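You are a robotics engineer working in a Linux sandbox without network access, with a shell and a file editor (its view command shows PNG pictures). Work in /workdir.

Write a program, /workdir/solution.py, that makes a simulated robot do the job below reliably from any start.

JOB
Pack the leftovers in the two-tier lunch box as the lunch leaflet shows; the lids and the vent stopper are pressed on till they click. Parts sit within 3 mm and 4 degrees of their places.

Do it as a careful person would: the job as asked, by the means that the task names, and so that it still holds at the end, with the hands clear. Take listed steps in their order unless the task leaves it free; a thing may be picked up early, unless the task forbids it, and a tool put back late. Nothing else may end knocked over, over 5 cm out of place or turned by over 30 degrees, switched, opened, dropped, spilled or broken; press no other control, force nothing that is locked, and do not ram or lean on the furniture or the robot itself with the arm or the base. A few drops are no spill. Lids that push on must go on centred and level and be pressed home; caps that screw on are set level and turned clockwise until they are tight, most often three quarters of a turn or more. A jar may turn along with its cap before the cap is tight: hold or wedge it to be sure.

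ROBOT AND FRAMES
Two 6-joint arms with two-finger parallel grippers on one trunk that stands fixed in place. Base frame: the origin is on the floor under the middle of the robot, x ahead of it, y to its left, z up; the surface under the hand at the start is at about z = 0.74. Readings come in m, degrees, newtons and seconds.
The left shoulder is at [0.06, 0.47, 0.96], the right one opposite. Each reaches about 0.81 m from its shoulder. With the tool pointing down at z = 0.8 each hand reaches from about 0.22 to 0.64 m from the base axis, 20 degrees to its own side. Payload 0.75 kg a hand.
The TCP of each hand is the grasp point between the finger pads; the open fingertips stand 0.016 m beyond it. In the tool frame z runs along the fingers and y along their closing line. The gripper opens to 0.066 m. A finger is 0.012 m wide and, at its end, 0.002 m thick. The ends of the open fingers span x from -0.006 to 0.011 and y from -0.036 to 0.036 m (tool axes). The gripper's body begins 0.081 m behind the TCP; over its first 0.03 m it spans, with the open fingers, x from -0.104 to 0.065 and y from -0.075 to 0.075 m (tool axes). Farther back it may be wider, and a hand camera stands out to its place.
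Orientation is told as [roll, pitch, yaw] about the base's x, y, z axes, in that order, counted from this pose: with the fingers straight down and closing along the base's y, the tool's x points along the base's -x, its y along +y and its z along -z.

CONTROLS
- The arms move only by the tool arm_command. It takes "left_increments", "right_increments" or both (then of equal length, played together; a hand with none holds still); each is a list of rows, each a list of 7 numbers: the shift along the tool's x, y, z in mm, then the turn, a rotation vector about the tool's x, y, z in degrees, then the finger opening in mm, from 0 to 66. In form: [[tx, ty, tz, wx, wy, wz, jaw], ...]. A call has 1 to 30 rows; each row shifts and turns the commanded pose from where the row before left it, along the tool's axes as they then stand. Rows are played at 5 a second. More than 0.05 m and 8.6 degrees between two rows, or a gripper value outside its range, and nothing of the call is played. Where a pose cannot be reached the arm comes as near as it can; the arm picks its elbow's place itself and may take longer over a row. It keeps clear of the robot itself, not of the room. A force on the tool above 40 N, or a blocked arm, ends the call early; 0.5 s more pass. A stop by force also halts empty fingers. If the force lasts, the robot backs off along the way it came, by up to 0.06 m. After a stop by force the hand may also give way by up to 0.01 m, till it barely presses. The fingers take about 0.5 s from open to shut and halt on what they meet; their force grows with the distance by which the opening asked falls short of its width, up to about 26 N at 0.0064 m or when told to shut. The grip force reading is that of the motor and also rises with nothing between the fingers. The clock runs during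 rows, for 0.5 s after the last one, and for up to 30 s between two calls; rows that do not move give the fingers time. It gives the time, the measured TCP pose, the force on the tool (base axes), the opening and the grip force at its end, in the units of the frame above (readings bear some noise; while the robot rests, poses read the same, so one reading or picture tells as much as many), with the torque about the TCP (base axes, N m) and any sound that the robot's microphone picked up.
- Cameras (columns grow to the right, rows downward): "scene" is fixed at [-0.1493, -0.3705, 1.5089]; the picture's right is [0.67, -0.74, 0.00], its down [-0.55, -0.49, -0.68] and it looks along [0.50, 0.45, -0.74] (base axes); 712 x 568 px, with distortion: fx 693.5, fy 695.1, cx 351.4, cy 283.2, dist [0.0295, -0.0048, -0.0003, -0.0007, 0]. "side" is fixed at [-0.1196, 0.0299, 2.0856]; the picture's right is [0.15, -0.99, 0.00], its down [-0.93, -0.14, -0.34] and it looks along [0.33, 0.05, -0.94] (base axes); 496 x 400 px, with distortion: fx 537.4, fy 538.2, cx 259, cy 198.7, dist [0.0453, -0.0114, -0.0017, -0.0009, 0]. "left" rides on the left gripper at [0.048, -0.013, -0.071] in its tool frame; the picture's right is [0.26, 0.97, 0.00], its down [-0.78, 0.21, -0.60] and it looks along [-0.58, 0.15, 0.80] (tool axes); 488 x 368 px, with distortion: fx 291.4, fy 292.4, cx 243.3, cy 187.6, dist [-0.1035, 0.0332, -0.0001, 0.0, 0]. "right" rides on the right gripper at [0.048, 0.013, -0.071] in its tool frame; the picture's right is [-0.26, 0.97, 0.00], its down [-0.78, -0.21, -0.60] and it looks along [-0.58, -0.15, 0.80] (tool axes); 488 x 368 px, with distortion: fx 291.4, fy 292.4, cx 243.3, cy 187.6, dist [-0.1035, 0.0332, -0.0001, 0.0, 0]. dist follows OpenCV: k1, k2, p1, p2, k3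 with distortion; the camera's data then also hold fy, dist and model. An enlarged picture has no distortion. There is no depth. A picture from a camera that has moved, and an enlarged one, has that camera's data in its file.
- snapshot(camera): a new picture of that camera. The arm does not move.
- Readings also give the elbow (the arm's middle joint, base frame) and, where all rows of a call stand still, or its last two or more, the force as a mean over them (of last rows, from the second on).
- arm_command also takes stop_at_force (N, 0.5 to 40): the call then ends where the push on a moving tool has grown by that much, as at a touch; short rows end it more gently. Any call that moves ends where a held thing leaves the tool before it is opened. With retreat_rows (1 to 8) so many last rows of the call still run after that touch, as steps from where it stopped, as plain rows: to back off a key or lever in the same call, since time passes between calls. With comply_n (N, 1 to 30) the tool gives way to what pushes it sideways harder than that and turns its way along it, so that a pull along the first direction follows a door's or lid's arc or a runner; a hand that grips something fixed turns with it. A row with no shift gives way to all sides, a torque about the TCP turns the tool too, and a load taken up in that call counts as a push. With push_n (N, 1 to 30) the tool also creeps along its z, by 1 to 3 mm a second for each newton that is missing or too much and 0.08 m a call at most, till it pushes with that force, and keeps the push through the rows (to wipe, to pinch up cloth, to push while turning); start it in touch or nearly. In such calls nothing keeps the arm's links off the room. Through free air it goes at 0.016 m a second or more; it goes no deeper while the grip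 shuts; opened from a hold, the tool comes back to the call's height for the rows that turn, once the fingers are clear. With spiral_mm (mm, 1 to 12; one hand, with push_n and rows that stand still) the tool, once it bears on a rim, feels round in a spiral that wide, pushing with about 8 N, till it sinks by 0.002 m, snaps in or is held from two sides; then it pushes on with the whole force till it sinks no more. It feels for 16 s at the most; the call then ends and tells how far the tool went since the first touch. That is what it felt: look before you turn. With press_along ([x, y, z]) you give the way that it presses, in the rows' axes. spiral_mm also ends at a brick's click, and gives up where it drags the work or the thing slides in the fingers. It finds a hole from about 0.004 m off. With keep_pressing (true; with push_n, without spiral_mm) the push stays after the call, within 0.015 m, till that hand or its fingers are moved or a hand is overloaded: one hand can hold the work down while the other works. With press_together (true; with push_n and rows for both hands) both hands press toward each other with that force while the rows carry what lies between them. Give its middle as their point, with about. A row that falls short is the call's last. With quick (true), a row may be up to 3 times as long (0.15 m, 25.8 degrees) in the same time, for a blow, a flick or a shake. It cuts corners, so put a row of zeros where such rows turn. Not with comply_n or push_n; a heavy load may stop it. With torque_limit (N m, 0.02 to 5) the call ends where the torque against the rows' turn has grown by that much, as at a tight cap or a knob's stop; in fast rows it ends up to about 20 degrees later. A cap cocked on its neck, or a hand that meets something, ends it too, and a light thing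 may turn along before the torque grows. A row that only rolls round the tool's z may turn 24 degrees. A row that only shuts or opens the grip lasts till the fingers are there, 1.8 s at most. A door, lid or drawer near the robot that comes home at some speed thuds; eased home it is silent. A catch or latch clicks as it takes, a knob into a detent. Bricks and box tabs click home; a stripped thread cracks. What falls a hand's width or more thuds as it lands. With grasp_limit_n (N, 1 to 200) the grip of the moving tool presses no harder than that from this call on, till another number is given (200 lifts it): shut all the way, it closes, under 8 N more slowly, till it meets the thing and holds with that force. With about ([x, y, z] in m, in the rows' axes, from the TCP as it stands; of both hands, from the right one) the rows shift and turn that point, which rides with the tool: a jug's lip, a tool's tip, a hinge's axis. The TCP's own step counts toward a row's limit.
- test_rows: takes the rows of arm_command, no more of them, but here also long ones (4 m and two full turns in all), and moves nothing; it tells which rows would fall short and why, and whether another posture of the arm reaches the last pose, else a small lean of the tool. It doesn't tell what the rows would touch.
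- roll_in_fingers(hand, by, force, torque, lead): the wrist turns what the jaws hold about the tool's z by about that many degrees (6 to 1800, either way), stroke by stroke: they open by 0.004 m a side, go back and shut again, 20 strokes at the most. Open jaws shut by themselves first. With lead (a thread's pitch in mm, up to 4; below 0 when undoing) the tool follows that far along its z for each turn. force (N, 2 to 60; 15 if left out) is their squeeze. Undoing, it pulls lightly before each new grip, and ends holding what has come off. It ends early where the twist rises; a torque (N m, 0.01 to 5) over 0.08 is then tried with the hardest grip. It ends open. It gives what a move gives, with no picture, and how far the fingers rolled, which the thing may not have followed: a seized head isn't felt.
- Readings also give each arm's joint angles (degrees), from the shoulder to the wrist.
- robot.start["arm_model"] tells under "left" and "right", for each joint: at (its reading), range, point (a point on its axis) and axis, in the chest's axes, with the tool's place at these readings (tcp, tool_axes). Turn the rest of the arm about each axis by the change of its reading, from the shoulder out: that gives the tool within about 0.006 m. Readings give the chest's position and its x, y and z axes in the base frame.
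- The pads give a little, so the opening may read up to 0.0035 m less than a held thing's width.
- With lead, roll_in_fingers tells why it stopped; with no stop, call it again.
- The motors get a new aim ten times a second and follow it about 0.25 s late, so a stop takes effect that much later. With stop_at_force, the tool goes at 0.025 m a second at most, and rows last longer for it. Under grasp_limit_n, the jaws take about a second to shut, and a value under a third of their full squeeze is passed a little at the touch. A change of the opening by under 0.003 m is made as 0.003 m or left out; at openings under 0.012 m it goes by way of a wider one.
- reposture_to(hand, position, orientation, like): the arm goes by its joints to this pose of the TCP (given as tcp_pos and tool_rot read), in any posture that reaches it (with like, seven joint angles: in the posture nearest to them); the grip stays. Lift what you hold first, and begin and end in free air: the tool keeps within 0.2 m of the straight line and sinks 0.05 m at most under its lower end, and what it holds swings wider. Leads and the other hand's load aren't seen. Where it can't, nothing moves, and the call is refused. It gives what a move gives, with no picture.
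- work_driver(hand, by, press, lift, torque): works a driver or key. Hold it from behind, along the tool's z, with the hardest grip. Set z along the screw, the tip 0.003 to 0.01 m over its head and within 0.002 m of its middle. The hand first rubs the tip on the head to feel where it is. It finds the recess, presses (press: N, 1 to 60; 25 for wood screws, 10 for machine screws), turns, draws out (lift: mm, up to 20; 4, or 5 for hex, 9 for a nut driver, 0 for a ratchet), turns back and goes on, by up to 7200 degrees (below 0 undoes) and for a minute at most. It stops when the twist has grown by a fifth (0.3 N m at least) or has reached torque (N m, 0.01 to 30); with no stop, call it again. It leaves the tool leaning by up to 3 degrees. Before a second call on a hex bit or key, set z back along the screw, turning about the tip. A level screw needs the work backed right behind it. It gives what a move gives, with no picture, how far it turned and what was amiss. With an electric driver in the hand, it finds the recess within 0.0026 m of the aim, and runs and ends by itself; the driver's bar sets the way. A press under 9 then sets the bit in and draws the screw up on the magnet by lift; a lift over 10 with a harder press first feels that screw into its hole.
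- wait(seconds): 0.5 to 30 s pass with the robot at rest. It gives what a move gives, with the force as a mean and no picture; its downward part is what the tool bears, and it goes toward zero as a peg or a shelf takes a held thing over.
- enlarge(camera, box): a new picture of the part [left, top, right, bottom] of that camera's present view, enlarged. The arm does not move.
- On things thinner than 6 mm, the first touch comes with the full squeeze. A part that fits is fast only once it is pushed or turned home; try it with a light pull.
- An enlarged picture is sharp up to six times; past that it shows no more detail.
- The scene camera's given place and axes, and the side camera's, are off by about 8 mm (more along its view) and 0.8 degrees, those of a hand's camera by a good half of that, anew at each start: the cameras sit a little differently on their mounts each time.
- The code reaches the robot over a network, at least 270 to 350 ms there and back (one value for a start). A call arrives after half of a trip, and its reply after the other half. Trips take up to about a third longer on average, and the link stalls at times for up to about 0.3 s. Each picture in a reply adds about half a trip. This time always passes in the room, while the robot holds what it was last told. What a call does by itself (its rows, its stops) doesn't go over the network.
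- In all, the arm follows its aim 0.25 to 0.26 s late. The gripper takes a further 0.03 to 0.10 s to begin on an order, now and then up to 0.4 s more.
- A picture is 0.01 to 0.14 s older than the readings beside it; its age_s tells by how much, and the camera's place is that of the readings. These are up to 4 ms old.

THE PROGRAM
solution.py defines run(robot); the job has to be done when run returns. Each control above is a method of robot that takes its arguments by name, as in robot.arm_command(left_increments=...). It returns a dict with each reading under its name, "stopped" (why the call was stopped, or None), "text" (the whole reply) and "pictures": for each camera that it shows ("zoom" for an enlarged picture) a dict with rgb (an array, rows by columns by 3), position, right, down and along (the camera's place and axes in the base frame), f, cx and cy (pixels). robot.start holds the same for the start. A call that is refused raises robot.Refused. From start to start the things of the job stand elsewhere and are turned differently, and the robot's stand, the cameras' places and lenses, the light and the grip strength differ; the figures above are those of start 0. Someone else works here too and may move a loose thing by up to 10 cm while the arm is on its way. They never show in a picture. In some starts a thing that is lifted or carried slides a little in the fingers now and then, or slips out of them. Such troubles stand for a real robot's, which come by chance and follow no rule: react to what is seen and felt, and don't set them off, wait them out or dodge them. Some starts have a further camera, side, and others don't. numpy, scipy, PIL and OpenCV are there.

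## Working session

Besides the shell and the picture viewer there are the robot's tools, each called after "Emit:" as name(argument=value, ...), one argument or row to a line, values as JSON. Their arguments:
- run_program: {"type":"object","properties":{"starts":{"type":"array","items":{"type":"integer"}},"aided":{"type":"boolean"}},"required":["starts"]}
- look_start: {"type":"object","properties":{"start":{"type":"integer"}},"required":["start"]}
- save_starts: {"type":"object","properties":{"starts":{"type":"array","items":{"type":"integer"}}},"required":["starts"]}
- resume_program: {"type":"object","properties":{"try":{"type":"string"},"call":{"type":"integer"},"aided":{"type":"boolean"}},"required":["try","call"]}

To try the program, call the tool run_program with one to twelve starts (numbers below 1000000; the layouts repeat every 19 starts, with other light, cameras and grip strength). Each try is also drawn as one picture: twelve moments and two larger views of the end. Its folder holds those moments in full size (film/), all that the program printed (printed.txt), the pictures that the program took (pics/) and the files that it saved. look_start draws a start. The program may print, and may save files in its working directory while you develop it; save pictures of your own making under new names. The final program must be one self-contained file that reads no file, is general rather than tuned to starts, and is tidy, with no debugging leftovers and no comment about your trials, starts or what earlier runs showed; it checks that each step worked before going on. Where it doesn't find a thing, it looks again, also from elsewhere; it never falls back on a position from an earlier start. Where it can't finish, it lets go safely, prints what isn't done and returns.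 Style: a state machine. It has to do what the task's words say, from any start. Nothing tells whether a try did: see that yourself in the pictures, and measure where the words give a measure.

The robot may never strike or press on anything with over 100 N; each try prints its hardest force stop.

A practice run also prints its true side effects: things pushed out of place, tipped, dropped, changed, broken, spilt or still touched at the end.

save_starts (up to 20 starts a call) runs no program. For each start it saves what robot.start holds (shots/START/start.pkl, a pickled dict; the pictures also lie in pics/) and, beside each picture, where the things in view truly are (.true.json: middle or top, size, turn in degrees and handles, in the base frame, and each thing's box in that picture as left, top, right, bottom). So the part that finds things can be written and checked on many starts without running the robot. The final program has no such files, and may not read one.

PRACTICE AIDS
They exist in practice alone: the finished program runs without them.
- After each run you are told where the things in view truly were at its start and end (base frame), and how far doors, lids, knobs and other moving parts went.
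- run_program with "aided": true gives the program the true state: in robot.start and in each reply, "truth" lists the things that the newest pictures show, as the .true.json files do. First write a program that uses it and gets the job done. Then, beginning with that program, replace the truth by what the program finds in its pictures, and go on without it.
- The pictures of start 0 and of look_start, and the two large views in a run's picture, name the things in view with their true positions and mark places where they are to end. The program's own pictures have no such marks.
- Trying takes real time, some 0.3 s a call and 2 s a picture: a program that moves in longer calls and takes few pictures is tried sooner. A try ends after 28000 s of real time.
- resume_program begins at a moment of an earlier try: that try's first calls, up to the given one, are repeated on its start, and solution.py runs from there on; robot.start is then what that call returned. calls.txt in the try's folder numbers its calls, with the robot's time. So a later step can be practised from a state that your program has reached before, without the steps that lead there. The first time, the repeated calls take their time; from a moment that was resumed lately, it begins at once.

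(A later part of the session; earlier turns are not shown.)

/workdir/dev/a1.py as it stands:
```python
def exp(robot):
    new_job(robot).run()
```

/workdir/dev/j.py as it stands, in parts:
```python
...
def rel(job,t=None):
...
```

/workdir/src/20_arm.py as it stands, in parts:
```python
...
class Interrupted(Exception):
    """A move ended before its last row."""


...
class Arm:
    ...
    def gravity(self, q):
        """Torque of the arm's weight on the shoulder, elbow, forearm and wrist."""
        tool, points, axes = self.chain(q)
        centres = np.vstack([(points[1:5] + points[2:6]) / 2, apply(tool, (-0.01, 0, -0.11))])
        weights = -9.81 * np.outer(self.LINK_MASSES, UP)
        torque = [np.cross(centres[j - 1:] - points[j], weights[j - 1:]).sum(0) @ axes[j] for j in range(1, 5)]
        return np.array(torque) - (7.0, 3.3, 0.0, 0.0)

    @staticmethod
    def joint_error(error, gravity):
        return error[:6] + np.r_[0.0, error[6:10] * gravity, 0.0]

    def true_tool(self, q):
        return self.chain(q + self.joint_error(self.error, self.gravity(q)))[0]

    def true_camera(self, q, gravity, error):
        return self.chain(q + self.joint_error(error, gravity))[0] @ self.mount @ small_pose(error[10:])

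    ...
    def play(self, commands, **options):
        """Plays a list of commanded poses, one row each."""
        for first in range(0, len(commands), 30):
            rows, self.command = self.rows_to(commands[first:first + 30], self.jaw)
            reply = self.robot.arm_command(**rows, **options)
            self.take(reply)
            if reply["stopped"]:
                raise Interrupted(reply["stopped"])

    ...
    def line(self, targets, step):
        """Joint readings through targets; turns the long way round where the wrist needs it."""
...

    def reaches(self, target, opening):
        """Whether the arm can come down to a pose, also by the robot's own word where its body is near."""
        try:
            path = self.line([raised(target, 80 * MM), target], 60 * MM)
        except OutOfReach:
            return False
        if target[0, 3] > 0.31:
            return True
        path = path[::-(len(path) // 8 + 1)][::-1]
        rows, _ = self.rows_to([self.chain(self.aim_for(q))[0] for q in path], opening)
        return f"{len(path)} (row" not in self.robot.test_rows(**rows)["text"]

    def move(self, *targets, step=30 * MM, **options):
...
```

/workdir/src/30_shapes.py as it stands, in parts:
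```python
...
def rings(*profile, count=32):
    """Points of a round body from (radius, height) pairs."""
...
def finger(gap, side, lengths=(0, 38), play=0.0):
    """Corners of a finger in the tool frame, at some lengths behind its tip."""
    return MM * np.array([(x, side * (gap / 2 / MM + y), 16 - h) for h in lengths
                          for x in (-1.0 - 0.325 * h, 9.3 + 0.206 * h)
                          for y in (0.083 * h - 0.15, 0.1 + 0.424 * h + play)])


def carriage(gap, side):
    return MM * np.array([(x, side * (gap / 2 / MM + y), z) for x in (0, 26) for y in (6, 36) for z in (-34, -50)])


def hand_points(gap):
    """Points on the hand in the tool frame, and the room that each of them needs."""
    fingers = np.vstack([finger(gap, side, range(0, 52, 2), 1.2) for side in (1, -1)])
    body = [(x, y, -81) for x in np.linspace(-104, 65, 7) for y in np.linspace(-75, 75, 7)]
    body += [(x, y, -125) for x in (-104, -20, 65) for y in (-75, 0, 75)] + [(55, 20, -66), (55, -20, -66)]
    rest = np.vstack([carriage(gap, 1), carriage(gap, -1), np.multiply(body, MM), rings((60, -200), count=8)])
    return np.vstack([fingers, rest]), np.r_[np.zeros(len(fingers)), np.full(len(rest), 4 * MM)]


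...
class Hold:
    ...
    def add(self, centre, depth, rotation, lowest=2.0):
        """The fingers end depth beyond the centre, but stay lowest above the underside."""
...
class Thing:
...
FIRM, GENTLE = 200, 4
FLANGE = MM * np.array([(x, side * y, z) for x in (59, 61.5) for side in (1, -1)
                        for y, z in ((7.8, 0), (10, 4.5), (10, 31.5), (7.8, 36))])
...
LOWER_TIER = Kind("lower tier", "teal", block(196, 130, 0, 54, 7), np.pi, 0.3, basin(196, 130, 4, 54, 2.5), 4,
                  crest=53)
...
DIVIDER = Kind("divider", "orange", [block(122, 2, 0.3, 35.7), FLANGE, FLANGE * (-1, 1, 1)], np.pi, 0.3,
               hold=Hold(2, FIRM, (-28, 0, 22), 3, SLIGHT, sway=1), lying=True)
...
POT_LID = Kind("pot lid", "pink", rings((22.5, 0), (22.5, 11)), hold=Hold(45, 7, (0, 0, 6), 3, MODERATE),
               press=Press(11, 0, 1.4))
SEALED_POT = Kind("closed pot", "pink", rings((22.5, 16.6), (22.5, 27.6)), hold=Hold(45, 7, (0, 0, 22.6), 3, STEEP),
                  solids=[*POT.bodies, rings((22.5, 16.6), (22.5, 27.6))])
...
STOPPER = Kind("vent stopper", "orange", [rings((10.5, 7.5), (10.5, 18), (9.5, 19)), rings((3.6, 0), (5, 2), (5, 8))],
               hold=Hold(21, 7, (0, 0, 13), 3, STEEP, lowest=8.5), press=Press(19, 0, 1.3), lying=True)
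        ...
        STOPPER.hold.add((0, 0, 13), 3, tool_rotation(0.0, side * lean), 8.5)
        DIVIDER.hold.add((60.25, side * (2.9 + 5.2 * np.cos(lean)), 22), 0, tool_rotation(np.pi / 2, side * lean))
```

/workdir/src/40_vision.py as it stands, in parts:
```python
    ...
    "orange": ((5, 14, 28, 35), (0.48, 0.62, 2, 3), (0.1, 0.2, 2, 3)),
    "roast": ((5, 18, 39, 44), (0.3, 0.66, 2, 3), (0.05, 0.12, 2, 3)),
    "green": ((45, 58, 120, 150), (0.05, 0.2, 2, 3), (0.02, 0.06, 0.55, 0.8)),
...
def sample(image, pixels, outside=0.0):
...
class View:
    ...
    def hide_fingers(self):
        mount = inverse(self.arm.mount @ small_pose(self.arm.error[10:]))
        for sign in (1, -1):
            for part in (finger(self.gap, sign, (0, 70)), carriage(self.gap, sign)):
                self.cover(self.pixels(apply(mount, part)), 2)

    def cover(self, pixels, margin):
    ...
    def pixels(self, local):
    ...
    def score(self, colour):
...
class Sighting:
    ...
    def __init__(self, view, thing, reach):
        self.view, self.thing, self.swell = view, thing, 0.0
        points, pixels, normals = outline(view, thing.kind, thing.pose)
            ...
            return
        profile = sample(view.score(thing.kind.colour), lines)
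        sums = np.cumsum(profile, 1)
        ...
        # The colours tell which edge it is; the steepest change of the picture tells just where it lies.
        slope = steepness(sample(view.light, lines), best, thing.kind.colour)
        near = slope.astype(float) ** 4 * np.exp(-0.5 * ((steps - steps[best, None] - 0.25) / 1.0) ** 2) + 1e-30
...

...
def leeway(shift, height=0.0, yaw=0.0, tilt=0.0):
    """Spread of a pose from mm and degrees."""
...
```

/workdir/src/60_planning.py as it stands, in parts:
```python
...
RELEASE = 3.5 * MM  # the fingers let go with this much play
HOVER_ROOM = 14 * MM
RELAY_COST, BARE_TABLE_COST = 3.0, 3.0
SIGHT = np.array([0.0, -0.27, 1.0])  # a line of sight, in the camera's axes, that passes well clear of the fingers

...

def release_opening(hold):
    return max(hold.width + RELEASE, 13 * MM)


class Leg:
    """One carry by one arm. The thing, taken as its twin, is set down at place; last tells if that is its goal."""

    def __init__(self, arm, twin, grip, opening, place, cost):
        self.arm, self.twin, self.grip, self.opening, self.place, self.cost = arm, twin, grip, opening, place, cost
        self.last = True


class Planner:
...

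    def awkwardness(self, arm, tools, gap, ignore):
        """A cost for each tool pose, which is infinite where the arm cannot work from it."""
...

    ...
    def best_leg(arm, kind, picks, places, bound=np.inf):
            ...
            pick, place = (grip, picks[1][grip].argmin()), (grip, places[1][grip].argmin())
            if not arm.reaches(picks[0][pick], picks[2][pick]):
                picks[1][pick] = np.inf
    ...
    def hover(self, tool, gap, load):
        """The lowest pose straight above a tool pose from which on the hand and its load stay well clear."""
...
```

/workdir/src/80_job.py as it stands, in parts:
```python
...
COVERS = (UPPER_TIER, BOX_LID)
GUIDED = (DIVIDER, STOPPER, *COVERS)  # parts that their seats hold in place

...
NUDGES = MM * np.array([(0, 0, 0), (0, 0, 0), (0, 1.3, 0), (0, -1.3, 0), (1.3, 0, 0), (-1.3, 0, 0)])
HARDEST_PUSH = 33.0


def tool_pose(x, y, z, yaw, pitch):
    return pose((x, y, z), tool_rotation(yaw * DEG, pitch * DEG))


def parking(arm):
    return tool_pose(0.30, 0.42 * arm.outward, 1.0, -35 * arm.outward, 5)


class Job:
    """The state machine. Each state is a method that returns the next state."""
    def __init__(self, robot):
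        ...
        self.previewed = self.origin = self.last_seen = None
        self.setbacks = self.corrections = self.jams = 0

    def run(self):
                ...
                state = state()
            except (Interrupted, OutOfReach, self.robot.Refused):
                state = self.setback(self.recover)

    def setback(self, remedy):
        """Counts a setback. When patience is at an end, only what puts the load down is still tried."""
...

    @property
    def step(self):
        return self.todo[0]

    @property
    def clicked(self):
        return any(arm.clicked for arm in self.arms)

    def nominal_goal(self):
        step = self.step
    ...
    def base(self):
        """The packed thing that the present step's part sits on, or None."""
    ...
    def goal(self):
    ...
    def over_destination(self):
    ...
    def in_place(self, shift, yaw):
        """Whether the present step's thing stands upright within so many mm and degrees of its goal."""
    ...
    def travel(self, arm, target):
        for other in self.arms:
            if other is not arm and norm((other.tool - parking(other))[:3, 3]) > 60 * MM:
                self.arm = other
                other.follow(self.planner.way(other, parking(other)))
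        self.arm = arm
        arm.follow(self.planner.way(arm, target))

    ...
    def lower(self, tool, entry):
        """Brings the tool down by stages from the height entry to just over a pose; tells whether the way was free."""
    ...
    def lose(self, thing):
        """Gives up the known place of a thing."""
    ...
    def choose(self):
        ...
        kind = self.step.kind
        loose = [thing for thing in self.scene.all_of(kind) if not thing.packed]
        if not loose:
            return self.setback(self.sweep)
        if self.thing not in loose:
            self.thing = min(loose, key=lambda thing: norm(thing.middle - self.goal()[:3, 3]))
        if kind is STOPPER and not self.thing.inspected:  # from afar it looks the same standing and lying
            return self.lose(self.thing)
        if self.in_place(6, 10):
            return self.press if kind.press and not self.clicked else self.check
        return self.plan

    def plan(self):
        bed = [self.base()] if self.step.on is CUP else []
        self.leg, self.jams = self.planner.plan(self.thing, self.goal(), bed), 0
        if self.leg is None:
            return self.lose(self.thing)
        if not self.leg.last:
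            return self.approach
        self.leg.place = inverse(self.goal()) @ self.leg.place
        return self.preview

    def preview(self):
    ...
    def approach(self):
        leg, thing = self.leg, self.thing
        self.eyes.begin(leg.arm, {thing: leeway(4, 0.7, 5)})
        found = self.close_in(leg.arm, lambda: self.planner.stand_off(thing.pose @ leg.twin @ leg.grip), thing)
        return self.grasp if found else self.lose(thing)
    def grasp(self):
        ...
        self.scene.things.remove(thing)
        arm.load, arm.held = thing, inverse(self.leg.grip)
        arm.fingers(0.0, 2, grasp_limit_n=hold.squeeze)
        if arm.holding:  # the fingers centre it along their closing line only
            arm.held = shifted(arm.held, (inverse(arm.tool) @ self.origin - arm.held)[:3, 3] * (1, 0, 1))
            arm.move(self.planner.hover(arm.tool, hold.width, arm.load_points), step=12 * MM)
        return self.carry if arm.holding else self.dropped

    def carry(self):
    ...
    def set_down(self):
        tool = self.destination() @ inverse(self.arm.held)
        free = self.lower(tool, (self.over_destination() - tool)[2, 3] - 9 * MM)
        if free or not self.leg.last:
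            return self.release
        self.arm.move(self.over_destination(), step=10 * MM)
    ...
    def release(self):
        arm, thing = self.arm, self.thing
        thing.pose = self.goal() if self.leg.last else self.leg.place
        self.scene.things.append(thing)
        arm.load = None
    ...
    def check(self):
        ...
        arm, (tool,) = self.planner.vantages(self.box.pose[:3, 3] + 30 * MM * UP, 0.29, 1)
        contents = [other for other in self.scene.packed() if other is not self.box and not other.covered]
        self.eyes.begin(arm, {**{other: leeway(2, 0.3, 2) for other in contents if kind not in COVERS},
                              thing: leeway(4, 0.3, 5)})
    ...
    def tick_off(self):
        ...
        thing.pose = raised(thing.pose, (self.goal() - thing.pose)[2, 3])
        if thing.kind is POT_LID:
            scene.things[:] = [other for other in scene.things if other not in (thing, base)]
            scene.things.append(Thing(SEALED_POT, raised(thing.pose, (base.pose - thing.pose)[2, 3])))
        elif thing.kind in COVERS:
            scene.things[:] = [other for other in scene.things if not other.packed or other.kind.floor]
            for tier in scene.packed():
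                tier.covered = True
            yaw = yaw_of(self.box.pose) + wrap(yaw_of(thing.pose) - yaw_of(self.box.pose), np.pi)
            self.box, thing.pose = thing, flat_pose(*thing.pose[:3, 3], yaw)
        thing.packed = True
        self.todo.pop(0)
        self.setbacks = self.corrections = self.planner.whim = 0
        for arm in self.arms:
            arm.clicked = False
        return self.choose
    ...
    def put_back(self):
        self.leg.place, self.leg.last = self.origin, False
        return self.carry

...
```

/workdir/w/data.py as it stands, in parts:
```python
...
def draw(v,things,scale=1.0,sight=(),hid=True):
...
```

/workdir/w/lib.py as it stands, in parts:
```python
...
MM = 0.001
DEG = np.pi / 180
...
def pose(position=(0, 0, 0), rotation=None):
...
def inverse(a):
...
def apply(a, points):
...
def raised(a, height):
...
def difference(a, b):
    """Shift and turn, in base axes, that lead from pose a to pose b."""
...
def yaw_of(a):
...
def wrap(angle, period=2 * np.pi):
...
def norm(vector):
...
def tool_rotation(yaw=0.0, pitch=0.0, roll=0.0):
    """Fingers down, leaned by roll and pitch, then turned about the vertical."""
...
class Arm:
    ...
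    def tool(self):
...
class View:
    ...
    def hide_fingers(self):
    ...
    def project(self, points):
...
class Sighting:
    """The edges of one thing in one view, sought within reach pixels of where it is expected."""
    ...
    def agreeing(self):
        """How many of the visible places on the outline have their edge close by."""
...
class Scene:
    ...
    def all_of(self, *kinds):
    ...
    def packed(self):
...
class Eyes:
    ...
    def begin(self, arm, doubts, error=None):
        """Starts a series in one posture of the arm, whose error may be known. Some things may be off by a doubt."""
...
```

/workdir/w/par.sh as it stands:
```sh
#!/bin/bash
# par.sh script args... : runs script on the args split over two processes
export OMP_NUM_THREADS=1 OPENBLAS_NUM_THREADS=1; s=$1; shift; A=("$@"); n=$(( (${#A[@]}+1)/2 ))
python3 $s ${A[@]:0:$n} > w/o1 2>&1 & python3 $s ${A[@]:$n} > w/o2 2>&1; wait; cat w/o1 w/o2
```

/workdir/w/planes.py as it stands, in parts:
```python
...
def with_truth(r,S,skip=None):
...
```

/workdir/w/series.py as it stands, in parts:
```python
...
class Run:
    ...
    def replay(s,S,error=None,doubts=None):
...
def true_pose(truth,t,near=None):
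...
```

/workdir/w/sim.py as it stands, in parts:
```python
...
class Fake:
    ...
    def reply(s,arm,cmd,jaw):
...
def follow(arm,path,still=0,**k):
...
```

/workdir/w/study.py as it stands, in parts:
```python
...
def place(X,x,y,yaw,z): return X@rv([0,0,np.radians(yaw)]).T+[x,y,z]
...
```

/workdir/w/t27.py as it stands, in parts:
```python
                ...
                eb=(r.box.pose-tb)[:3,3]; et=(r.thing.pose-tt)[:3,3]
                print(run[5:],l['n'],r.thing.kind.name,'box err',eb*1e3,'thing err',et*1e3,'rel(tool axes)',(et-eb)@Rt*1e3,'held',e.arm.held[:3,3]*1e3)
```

View /workdir/w/a.png

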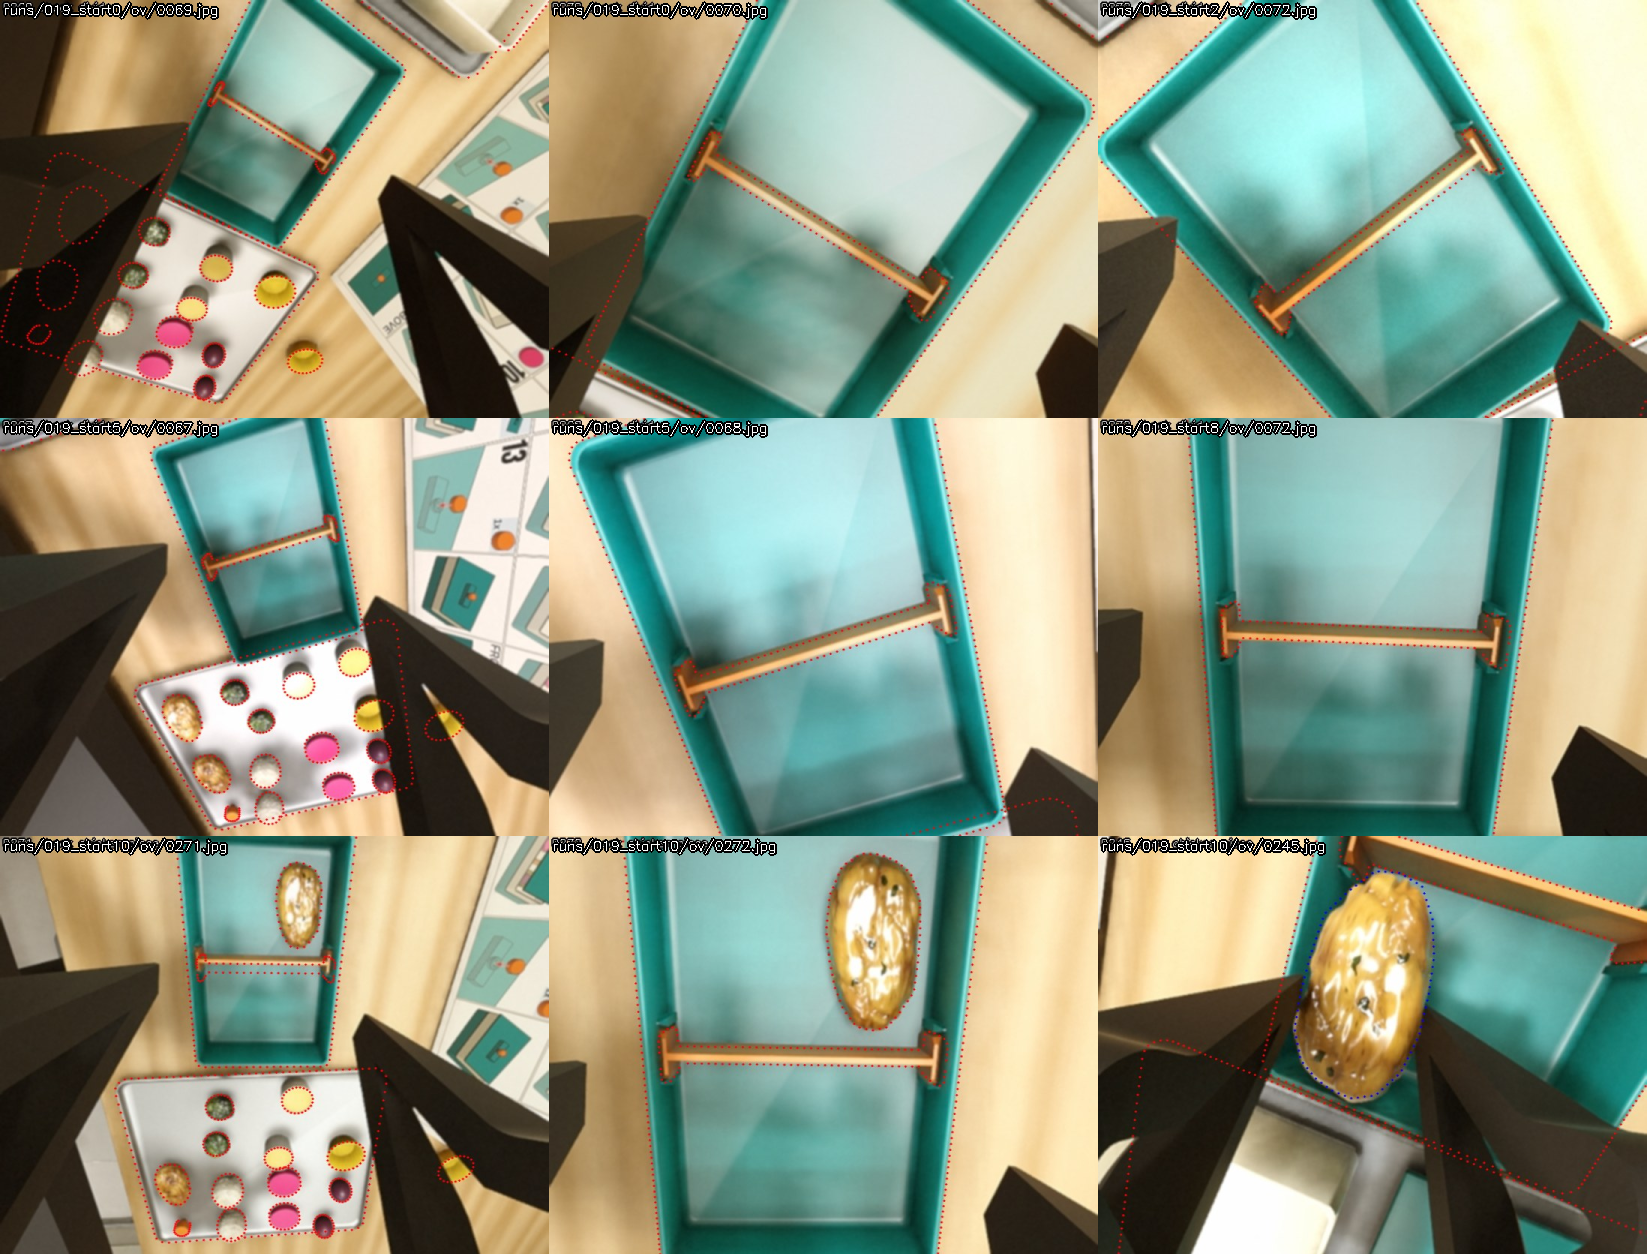

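```bash
cd /workdir && cp -r src src_ctx6 && cat > w/ed1.py <<'EOF'
import re
def sub(f,a,b,n=1):
    p='/workdir/src/'+f; s=open(p).read(); assert s.count(a)>=1,(f,a); assert n==0 or s.count(a)==n,(f,a,s.count(a)); open(p,'w').write(s.replace(a,b))
EOF
cat > w/ed2.py <<'EOF'
from ed1 import sub
# hand model
sub('30_shapes.py','''                          for x in (-1.0 - 0.325 * h, 9.3 + 0.206 * h)
                          for y in (0.083 * h - 0.15, 0.1 + 0.424 * h + play)])


def carriage(gap, side):
    return MM * np.array([(x, side * (gap / 2 / MM + y), z) for x in (0, 26) for y in (6, 36) for z in (-34, -50)])
''','''                          for x in (-1.0 - 0.325 * h, np.interp(h, (0, 54, 64), (9.3, 20.4, 30)))
                          for y in (0.083 * h - 0.15, min(0.1 + 0.424 * h, 29) + play)])
''')
sub('30_shapes.py','range(0, 52, 2), 1.2)','range(0, 82, 2), 1.2)')
sub('30_shapes.py','rest = np.vstack([carriage(gap, 1), carriage(gap, -1), np.multiply(body, MM), rings((60, -200), count=8)])','rest = np.vstack([np.multiply(body, MM), rings((60, -200), count=8)])')
sub('40_vision.py','''            for part in (finger(self.gap, sign, (0, 70)), carriage(self.gap, sign)):
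                self.cover(self.pixels(apply(mount, part)), 2)''','''            for lengths in ((0, 54), (52, 62, 68)):
                self.cover(self.pixels(apply(mount, finger(self.gap, sign, lengths))), 2)''')
sub('30_shapes.py','for x in (59, 61.5) for side','for x in (57.4, 61.5) for side')
sub('30_shapes.py','DIVIDER.hold.add((60.25,','DIVIDER.hold.add((59.4,')
# colour in the box
sub('30_shapes.py','''    @property
    def middle(self):
        return apply(self.pose, self.kind.middle)
''','''    @property
    def colour(self):
        """In the box, with no wood behind it, orange is still told when it glares."""
        return "amber" if self.packed and self.kind.colour == "orange" else self.kind.colour

    @property
    def middle(self):
        return apply(self.pose, self.kind.middle)
''')
sub('40_vision.py','''    "roast":''','''    "amber": ((5, 14, 42, 55), (0.15, 0.6, 2, 3), (0.1, 0.2, 2, 3)),
    "roast":''')
sub('40_vision.py','profile = sample(view.score(thing.kind.colour), lines)','profile = sample(view.score(thing.colour), lines)')
sub('40_vision.py','best, thing.kind.colour)','best, thing.colour)')
# reach tests with the other arm out of the way
sub('20_arm.py','''    """A move ended before its last row."""
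''','''    """A move of an arm ended before its last row."""

    def __init__(self, arm, reason):
        super().__init__(reason)
        self.arm = arm
''')
sub('20_arm.py','raise Interrupted(reply["stopped"])','raise Interrupted(self, reply["stopped"])')
sub('20_arm.py','''    def reaches(self, target, opening):
        """Whether the arm can come down to a pose, also by the robot's own word where its body is near."""
        try:
            path = self.line([raised(target, 80 * MM), target], 60 * MM)
        except OutOfReach:
            return False
        if target[0, 3] > 0.31:
            return True
        path =''','''    def allows(self, path, opening):
        """Whether the robot says that the arm gets to the end of a path."""
        path =''')
sub('60_planning.py','''def release_opening(hold):''','''def tool_pose(x, y, z, yaw, pitch):
    return pose((x, y, z), tool_rotation(yaw * DEG, pitch * DEG))


def parking(arm):
    return tool_pose(0.30, 0.42 * arm.outward, 1.0, -35 * arm.outward, 5)


def release_opening(hold):''')
sub('80_job.py','''def tool_pose(x, y, z, yaw, pitch):
    return pose((x, y, z), tool_rotation(yaw * DEG, pitch * DEG))


def parking(arm):
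    return tool_pose(0.30, 0.42 * arm.outward, 1.0, -35 * arm.outward, 5)


''','')
sub('60_planning.py','''    def awkwardness(self''','''    def make_way(self, arm):
        """Parks the other arm."""
        for other in self.arms:
            if other is not arm and norm((other.tool - parking(other))[:3, 3]) > 60 * MM:
                other.follow(self.way(other, parking(other)))

    def reaches(self, arm, target, opening):
        """Whether an arm can come down to a pose, also by the robot's own word where its body is near."""
        try:
            path = arm.line([raised(target, 80 * MM), target], 60 * MM)
        except OutOfReach:
            return False
        if target[0, 3] > NEAR_BODY:
            return True
        self.make_way(arm)
        return arm.allows(path, opening)

    def awkwardness(self''')
sub('60_planning.py','HOVER_ROOM = 14 * MM\n','HOVER_ROOM = 14 * MM\nNEAR_BODY = 0.31\n')
sub('60_planning.py','''    @staticmethod
    def best_leg(arm,''','''    def best_leg(self, arm,''')
sub('60_planning.py','arm.reaches(','self.reaches(arm, ',0)
sub('60_planning.py','''        self.last = True
''','''        self.last, self.short = True, False
''')
sub('60_planning.py','''    """One carry by one arm. The thing, taken as its twin, is set down at place; last tells if that is its goal."""''','''    """One carry by one arm: the thing, taken as its twin, is set down at place.

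    The last leg ends at the thing's goal. A short one only shifts it there from close by.
    """''')
sub('80_job.py','''        for other in self.arms:
            if other is not arm and norm((other.tool - parking(other))[:3, 3]) > 60 * MM:
                self.arm = other
                other.follow(self.planner.way(other, parking(other)))
        self.arm = arm
''','''        self.planner.make_way(arm)
        self.arm = arm
''')
sub('80_job.py','''            except (Interrupted, OutOfReach, self.robot.Refused):
''','''            except (Interrupted, OutOfReach, self.robot.Refused) as trouble:
                self.arm = getattr(trouble, "arm", self.arm)
''')
sub('80_job.py','self.setbacks = self.corrections = self.jams = 0','self.setbacks = self.corrections = self.relays = self.jams = 0')
# choose
sub('80_job.py','''        loose = [thing for thing in self.scene.all_of(kind) if not thing.packed]
        if not loose:
            return self.setback(self.sweep)
        if self.thing not in loose:
            self.thing = min(loose, key=lambda thing: norm(thing.middle - self.goal()[:3, 3]))
''','''        if kind in self.scene.missing:
            return self.setback(self.sweep if self.last_seen is None or self.setbacks % 3 == 2 else self.search)
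        if self.thing not in self.scene.things:
            self.thing = min((thing for thing in self.scene.all_of(kind) if not thing.packed),
                             key=lambda thing: norm(thing.middle - self.goal()[:3, 3]))
''')
sub('80_job.py','''        if self.in_place(6, 10):
            return self.press''','''        if self.in_place(6, 10):
            self.thing.packed = True
            return self.press''')
sub('80_job.py','''        self.leg, self.jams = self.planner.plan(self.thing, self.goal(), bed), 0
        if self.leg is None:
            return self.lose(self.thing)
        if not self.leg.last:
            return self.approach
        self.leg.place = inverse(self.goal()) @ self.leg.place
        return self.preview
''','''        thing = self.thing
        leg = self.leg = self.planner.plan(thing, self.goal(), bed)
        self.jams = 0
        if leg is None:
            return self.lose(thing)
        if not leg.last:
            self.relays += 1
            return self.approach if self.relays < 3 else self.setback(self.approach)
        way = difference(thing.pose @ leg.twin, leg.place)
        leg.short = thing.packed and thing.kind not in GUIDED and norm(way[:3]) < 9 * MM and norm(way[3:]) < 20 * DEG
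        leg.place = inverse(self.goal()) @ leg.place
        return self.approach if leg.short else self.preview
''')
sub('80_job.py','GUIDED = (DIVIDER, STOPPER, *COVERS)','GUIDED = (DIVIDER, POT_LID, STOPPER, *COVERS)')
sub('80_job.py','''        self.eyes.begin(leg.arm, {thing: leeway(4, 0.7, 5)})
''','''        self.eyes.begin(leg.arm, {} if leg.short else {thing: leeway(4, 0.7, 5)})
''')
sub('80_job.py','''        arm.load, arm.held = thing, inverse(self.leg.grip)
''','''        arm.load, arm.held, thing.packed = thing, inverse(self.leg.grip), False
''')
sub('80_job.py','''            arm.move(self.planner.hover(arm.tool, hold.width, arm.load_points), step=12 * MM)
        return self.carry if arm.holding else self.dropped
''','''            arm.move(raised(arm.tool, SHORT_LIFT) if self.leg.short
                     else self.planner.hover(arm.tool, hold.width, arm.load_points), step=12 * MM)
        if not arm.holding:
            return self.dropped
        return self.set_down if self.leg.short else self.carry
''')
sub('80_job.py','HARDEST_PUSH = 33.0\n','HARDEST_PUSH = 33.0\nSHORT_LIFT = 4 * MM\n')
sub('80_job.py','''        free = self.lower(tool, (self.over_destination() - tool)[2, 3] - 9 * MM)
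        if free or not self.leg.last:
''','''        free = self.lower(tool, SHORT_LIFT if self.leg.short else (self.over_destination() - tool)[2, 3] - 9 * MM)
        if free or self.leg.short or not self.leg.last:
''')
sub('80_job.py','''        thing.pose = self.goal() if self.leg.last else self.leg.place
''','''        thing.pose, thing.packed = self.goal() if self.leg.last else self.leg.place, self.leg.last
''')
sub('80_job.py','''        contents = [other for other in self.scene.packed() if other is not self.box and not other.covered]
''','''        contents = [other for other in self.scene.packed() if other.kind not in (LOWER_TIER, *GUIDED)]
''')
sub('80_job.py','''        if thing.kind is POT_LID:
            scene.things[:] = [other for other in scene.things if other not in (thing, base)]
            scene.things.append(Thing(SEALED_POT, raised(thing.pose, (base.pose - thing.pose)[2, 3])))
        elif thing.kind in COVERS:
            scene.things[:] = [other for other in scene.things if not other.packed or other.kind.floor]
            for tier in scene.packed():
                tier.covered = True
''','''        if thing.kind is DIVIDER:
            thing.pose = self.goal()
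        elif thing.kind is POT_LID:
            scene.things[:] = [other for other in scene.things if other not in (thing, base)]
            scene.things.append(Thing(SEALED_POT, raised(thing.pose, (base.pose - thing.pose)[2, 3])))
        elif thing.kind in COVERS:
            scene.things[:] = [other for other in scene.things if not other.packed or other.kind.floor or other is thing]
            for tier in scene.packed():
                tier.covered = tier is not thing
''')
sub('80_job.py','''        thing.packed = True
        self.todo.pop(0)
        self.setbacks = self.corrections = self.planner.whim = 0
''','''        self.todo.pop(0)
        self.thing = self.last_seen = None
        self.setbacks = self.corrections = self.relays = self.planner.whim = 0
''')
sub('80_job.py','''        self.leg.place, self.leg.last = self.origin, False
''','''        self.leg.place, self.leg.last, self.leg.short = self.origin, False, False
''')
EOF
cd w && python3 ed2.py && cd .. && ./build.sh dev/j.py dev/a1.py && cat w/sim.py
```

```text
from boot import *
import time, lib, traceback
class Fake:
    class Refused(Exception): pass
    def __init__(s,st): s.start=st; s.state=dict(st); s.cmd={}; s.n=0; s.rows=0; s.low=9
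    def test_rows(s,**k): return {'text':'ok'}
    def reply(s,arm,cmd,jaw):
        q=arm.solve(cmd,arm.q)
        if q is None: q=arm.q; print('   unreachable',arm.side,cmd[:3,3],s.job.name)
        q=q-(arm.aim_for(q)-q); t=arm.chain(q)[0]; d=arm.side
        s.state.update({d+'_tcp_pos':t[:3,3].tolist(),d+'_tool_rot':angles_of(t[:3,:3]).tolist(),d+'_joint angles':np.insert(q/DEG,2,0).tolist(),d+'_finger_gap':max(jaw,arm.load.kind.hold.width if arm.load else 0),'stopped':None})
        return dict(s.state)
    def arm_command(s,**k):
        s.n+=1
        for arm in s.job.arms:
            rows=k.get(arm.side+'_increments')
            if rows:
                s.rows+=len(rows); assert len(rows)<=30
                for r in rows: assert norm(r[:3])<=50 and norm(r[3:6])<=8.6, r
                return s.reply(arm,arm.command,rows[-1][6]*MM)
def follow(arm,path,still=0,**k):
    job=arm.robot.job; T=np.array([arm.true_tool(q) for q in path])
    if job.name in('carry','preview','approach','check','press','search','finish') and len(path)>6:
        r=job.planner.room(T[1:],arm.gap,load=arm.load_points).min()
        if r<.005: print('   close %.1f'%(r*1e3),job.name,job.step.kind.name if job.todo else '',arm.side)
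    arm.q=path[-1]; arm.command=arm.chain(arm.aim_for(arm.q))[0]; arm.read=arm.chain(arm.q)[0]; arm.robot.n+=1; arm.robot.rows+=len(path)+3
Arm.follow=follow
def fingers(arm,opening,rows=2,**k): arm.jaw=opening; arm.gap=max(opening,arm.load.kind.hold.width if arm.load else 0); arm.robot.n+=1; arm.robot.rows+=rows
Arm.fingers=fingers
def push(arm,q,forces): arm.clicked=True; arm.robot.n+=3
Arm.push=push
Arm.regain=lambda arm,rise: None
def look(e,part=None): e.robot.n+=1; e.robot.looks+=1; e.views.append(None)
Eyes.look=look; Eyes.misses=lambda e,t: False
def locate(sc,kind,views,middle,radius,depth): return [(1.0,sc.lost)]
Scene.locate=locate
for run in sys.argv[1:]:
    st,arms,V,sc=load_scene(run); f=Fake(st); f.looks=0; job=f.job=Job(f); job.scene.things[:]=sc.things; job.scene.missing=[]
    for a in job.arms:
        a.error=a.surveyed=arms[a.side].error; a.q=a.joints_for(parking(a),a.q)
    state=job.choose; t0=time.time(); out=[]
    while state:
        job.name=state.__name__; job.scene.lost=job.thing
        try: nxt=state()
        except OutOfReach as e:
            print('   OutOfReach',job.name,job.step.kind.name,[x.name for x in traceback.extract_tb(e.__traceback__)][1:]); nxt=job.setback(job.recover)
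        if job.name=='plan':
            l=job.leg
            if l: out.append('%s%.0f/%.0f°%s'%(l.arm.side[0],l.cost,tilt_of(job.destination()@l.grip)/DEG,'' if l.last else '>'))
            else: out.append('NONE')
        if job.name=='tick_off': out.append(job.thing.kind.name[:3]+' ')
        state=nxt
    print(run[5:],'%.0fs'%(time.time()-t0),'calls',f.n,'looks',f.looks,'rows',f.rows,''.join(out),flush=True)
```

```bash
cd /workdir && sed -i "s/job.name=state.__name__; job.scene.lost=job.thing/job.name=state.__name__; job.scene.lost=th=job.thing/; s/out.append(job.thing.kind.name\[:3\]+' ')/out.append(th.kind.name[:3]+' ')/" w/sim.py && sed -i "s/def locate(sc,kind,views,middle,radius,depth): return \[(1.0,sc.lost)\]/def locate(sc,kind,views,middle,radius,depth): return [(1.0,sc.lost)]/" w/sim.py && time w/par.sh w/sim.py runs/013_start0 runs/013_start2 runs/013_start3 runs/013_start4 runs/013_start7 runs/013_start9 runs/013_start11 runs/013_start12 runs/013_start16 runs/013_start18
```

```text
The lunch box is packed.
013_start0 92s calls 874 looks 211 rows 4543 l0/0°div r6/7°>l2/14°chi r6/7°>l2/17°chi l0/7°spi l2/21°spi r3/0°>l0/0°ric r3/0°>l0/0°ric l0/0°upp l0/0°div l2/10°sau r3/0°>l0/0°sau r3/0°>l0/0°pot clo r3/0°>l0/0°pot clo r4/10°>l0/0°flu r5/10°>l0/0°flu r3/0°>l0/0°plu r3/0°>l0/0°plu l0/0°lid r3/0°>l0/0°ven 
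The lunch box is packed.
013_start2 77s calls 800 looks 195 rows 4462 l0/0°div l7/12°>l2/14°chi r6/7°>l2/17°chi l1/12°spi r4/0°>l1/12°spi r3/12°ric r1/0°ric l0/0°upp l13/38°>l0/0°div r4/0°>l1/10°sau r4/0°>l1/10°sau r5/0°>l2/10°pot clo r5/0°>l2/10°pot clo r4/20°flu r1/10°flu r2/20°plu r1/10°plu l0/0°lid r4/20°ven 
The lunch box is packed.
013_start3 70s calls 872 looks 211 rows 4589 l0/0°div l3/14°chi r6/0°>l2/17°chi l1/7°spi l3/21°spi r3/0°>l0/0°ric r3/0°>l0/0°ric l0/0°upp l0/0°div r4/10°>l0/0°sau r3/0°>l0/0°sau r3/0°>l0/0°pot clo r3/0°>l0/0°pot clo r7/20°>l0/0°flu r11/36°>l0/0°flu r3/0°>l0/0°plu r3/0°>l0/0°plu l0/0°lid r3/0°>l0/0°ven 
The lunch box is packed.
013_start4 66s calls 780 looks 191 rows 4090 l0/0°div r7/7°>l3/20°chi r6/7°>l3/17°chi l1/12°spi r4/0°>l1/12°spi r2/12°ric r1/0°ric l0/0°upp l0/0°div r4/0°>l1/10°sau r4/0°>l1/10°sau r4/0°>l1/10°pot clo r4/0°>l1/10°pot clo r3/10°flu r4/20°flu r1/10°plu r1/10°plu l0/0°lid r3/20°ven 
The lunch box is packed.
013_start7 53s calls 746 looks 187 rows 3617 l0/0°div l3/14°chi l4/20°chi l0/7°spi l0/7°spi l2/12°ric r3/0°>l0/0°ric l0/0°upp l0/0°div l0/0°sau l2/10°sau r3/0°>l0/0°pot clo r3/0°>l0/0°pot clo l4/10°flu l5/28°flu r4/10°>l0/0°plu r3/0°>l0/0°plu l0/0°lid r3/0°>l0/0°ven 
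The lunch box is packed.
013_start9 96s calls 856 looks 207 rows 4592 l0/0°div l6/20°chi r8/7°>l3/17°chi l1/12°spi r4/0°>l1/12°spi r4/0°>l1/10°ric r4/0°>l1/10°ric l0/0°upp l0/0°div r2/20°sau r4/0°>l1/10°sau r2/20°pot clo r4/0°>l1/10°pot clo r4/0°>l1/10°flu r5/0°>l1/10°flu r4/0°>l1/10°plu r4/0°>l1/10°plu l0/0°lid r4/0°>l1/10°ven 
The lunch box is packed.
013_start11 71s calls 892 looks 215 rows 4922 l0/0°div l4/20°chi r7/0°>l4/20°chi l4/21°spi r5/0°>l2/12°spi r5/0°>l2/20°ric r5/0°>l2/12°ric l0/0°upp l0/0°div r5/0°>l2/20°sau r5/0°>l2/20°sau r7/0°>l1/10°pot clo r6/0°>l0/0°pot clo r6/10°>l2/20°flu r8/20°>l3/10°flu r5/0°>l2/20°plu r5/0°>l2/20°plu l1/10°lid r5/0°>l2/20°ven 
The lunch box is packed.
013_start12 40s calls 668 looks 167 rows 4086 l0/0°div r3/20°chi r6/0°>r3/14°chi r1/7°spi r1/7°spi r0/7°ric r2/20°ric l0/0°upp l0/0°div r0/0°sau r1/10°sau r0/0°pot clo r1/10°pot clo r1/10°flu r3/20°flu r1/10°plu r3/20°plu l1/10°lid r2/10°ven 
The lunch box is packed.
013_start16 80s calls 830 looks 203 rows 4300 l0/0°div l2/17°chi r5/0°>l2/14°chi l0/7°spi l1/12°spi r3/0°>l0/0°ric r3/0°>l0/0°ric l0/0°upp l0/0°div l1/10°sau l3/20°sau r3/0°>l0/0°pot clo r3/0°>l0/0°pot clo r4/10°>l0/0°flu r7/28°>l0/0°flu r3/0°>l0/0°plu r3/0°>l0/0°plu l0/0°lid r3/0°>l0/0°ven 
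The lunch box is packed.
013_start18 41s calls 669 looks 167 rows 3999 l0/0°div r4/20°chi r6/0°>r3/14°chi r0/7°spi r1/7°spi r1/12°ric r3/20°ric l0/0°upp l0/0°div r0/0°sau r1/10°sau r0/0°pot clo r1/10°pot clo r1/10°flu r3/20°flu r1/10°plu r3/20°plu l0/0°lid r2/10°ven 
real	6m0.382s
user	11m5.072s
sys	0m2.950s
```

```bash
cd /workdir && cat > w/t32.py <<'EOF'
from series import *
ims=[]
for run in sys.argv[1:]:
    r=Run(run)
    for S in r.series:
        if S['state']=='check':
            def doubts(s,d): s.thing.packed=True; return d
            for e,l in r.replay(S,doubts=doubts):
                t=r.thing; v=e.views[-1]; s=Sighting(v,t,3); rel=inverse(r.box.pose)@t.pose
                print(run[5:],l['n'],'%d/%d'%(s.agreeing(),s.visible),rel[:3,3]*1e3,'%.1f'%(wrap(yaw_of(rel),np.pi/2)/DEG))
            ims.append(draw(e.views[0],[t,r.box],1.0,[]))
            break
    for S in r.series:
        if S['state']=='carry':
            for e,l in r.replay(S):
                tb,tt=true_pose(l['truth'],r.box),true_pose(l['truth'],r.thing)
                if tb is None or tt is None: continue
                Rt=e.arm.tool[:3,:3]
                eb=(r.box.pose-tb)[:3,3]; et=(r.thing.pose-tt)[:3,3]
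                print('   carry',l['n'],'rel(tool axes)',(et-eb)@Rt*1e3,'held',e.arm.held[:3,3]*1e3)
            ims.append(draw(e.views[-1],[r.thing,r.box],1.0,[]))
            break
cv2.imwrite('w/a.png',np.vstack([np.hstack(ims[i:i+3]) for i in (0,3)]))
EOF
python3 w/t32.py runs/019_start0 runs/019_start2 runs/019_start5 runs/019_start6 runs/019_start8
```

```text
019_start0 69 72/86 [0.36 0.04 3.95] 0.6
019_start0 70 61/152 [ 1.31 -0.13  3.96] 0.4
   carry 53 rel(tool axes) [-1.77 -1.85 -1.72] held [-24.36  -0.6   30.3 ]
   carry 55 rel(tool axes) [-2.51 -1.16 -1.05] held [-24.94  -0.38  29.9 ]
019_start2 71 49/86 [0.4  0.06 3.99] 0.9
019_start2 72 54/148 [ 0.58 -0.16  3.93] 0.2
   carry 53 rel(tool axes) [-1.78 -0.04  1.57] held [-22.83   0.15  34.99]
   carry 55 rel(tool axes) [-1.54 -0.83  1.19] held [-22.97   0.39  35.68]
019_start5 67 66/83 [ 0.32 -0.41  3.93] 0.5
019_start5 68 88/150 [ 0.04 -0.52  3.83] 0.1
   carry 51 rel(tool axes) [-0.12  0.56  1.56] held [-23.03   0.16  34.48]
   carry 53 rel(tool axes) [-2.16  0.52  2.47] held [-23.14   0.45  34.78]
019_start6 68 63/84 [ 0.85 -0.76  3.97] 0.6
019_start6 69 49/147 [ 1.57 -0.8   3.97] 0.5
   carry 52 rel(tool axes) [-0.52 -0.39  0.11] held [-22.86   0.31  33.9 ]
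   carry 54 rel(tool axes) [-1.49 -0.06  1.05] held [-23.07   0.69  33.94]
019_start8 71 65/84 [-0.48 -0.07  3.94] 0.4
019_start8 72 113/153 [-0.47 -0.07  3.87] 0.1
   carry 53 rel(tool axes) [-2.31 -0.12 -0.18] held [-25.57  -0.16  35.03]
   carry 55 rel(tool axes) [-2.03 -1.04 -1.21] held [-26.     0.07  35.1 ]
```

View /workdir/w/a.png

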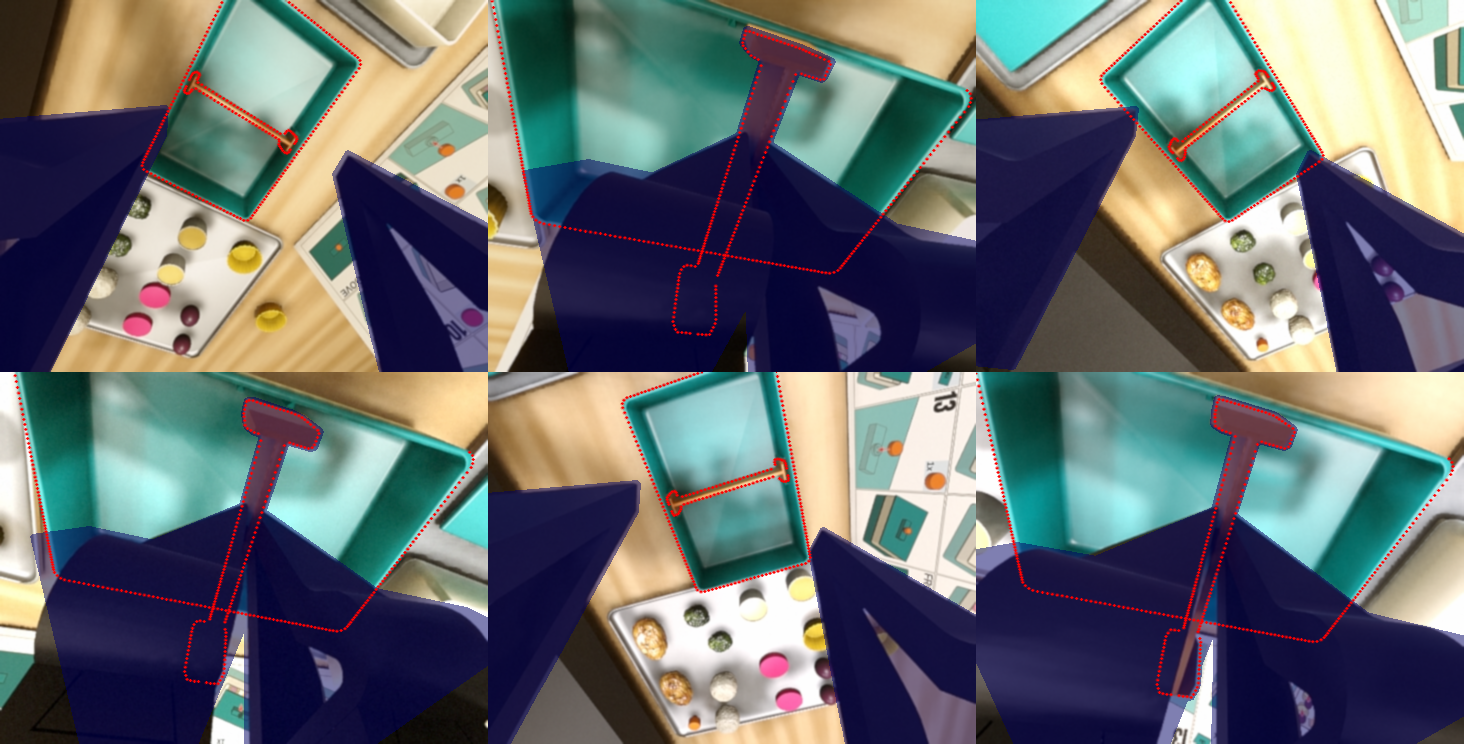

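```bash
cd /workdir && cat > w/t33.py <<'EOF'
from planes import *
ims=[]
def crop(v,t,half,at,scale):
    s=Sighting(v,t,5); im=draw(v,[t],scale,[s],hid=False); c=(v.project(apply(t.pose,at))*scale).astype(int); h=int(half*scale)
    im=cv2.copyMakeBorder(im,h,h,h,h,0); return cv2.resize(im[c[1]:c[1]+2*h,c[0]:c[0]+2*h],(480,480))
for run in sys.argv[1:]:
    r=Run(run)
    S=[S for S in r.series if S['state']=='check'][0]
    e,known=with_truth(r,S); t=r.thing; t.packed=True
    ims+= [crop(e.views[1],t,50,(0.05,0,.03),5)]
    S=[S for S in r.series if S['state']=='approach'][0]
    e,known=with_truth(r,S); t=r.thing
    ims+= [crop(e.views[1],t,60,(-0.055,0,.02),4)]
    S=[S for S in r.series if S['state']=='carry'][0]
    for e,l in r.replay(S): pass
    t=r.thing; v=e.views[-1]; v.hidden[:]=0; v.hide_fingers(); v.things=()
    ims+= [crop(v,t,60,(-0.055,0,.02),4)]
cv2.imwrite('w/a.png',np.vstack([np.hstack(ims[i:i+3]) for i in range(0,len(ims),3)]))
EOF
python3 w/t33.py runs/019_start0 runs/019_start2 runs/019_start8
```

```text
(no output)
```

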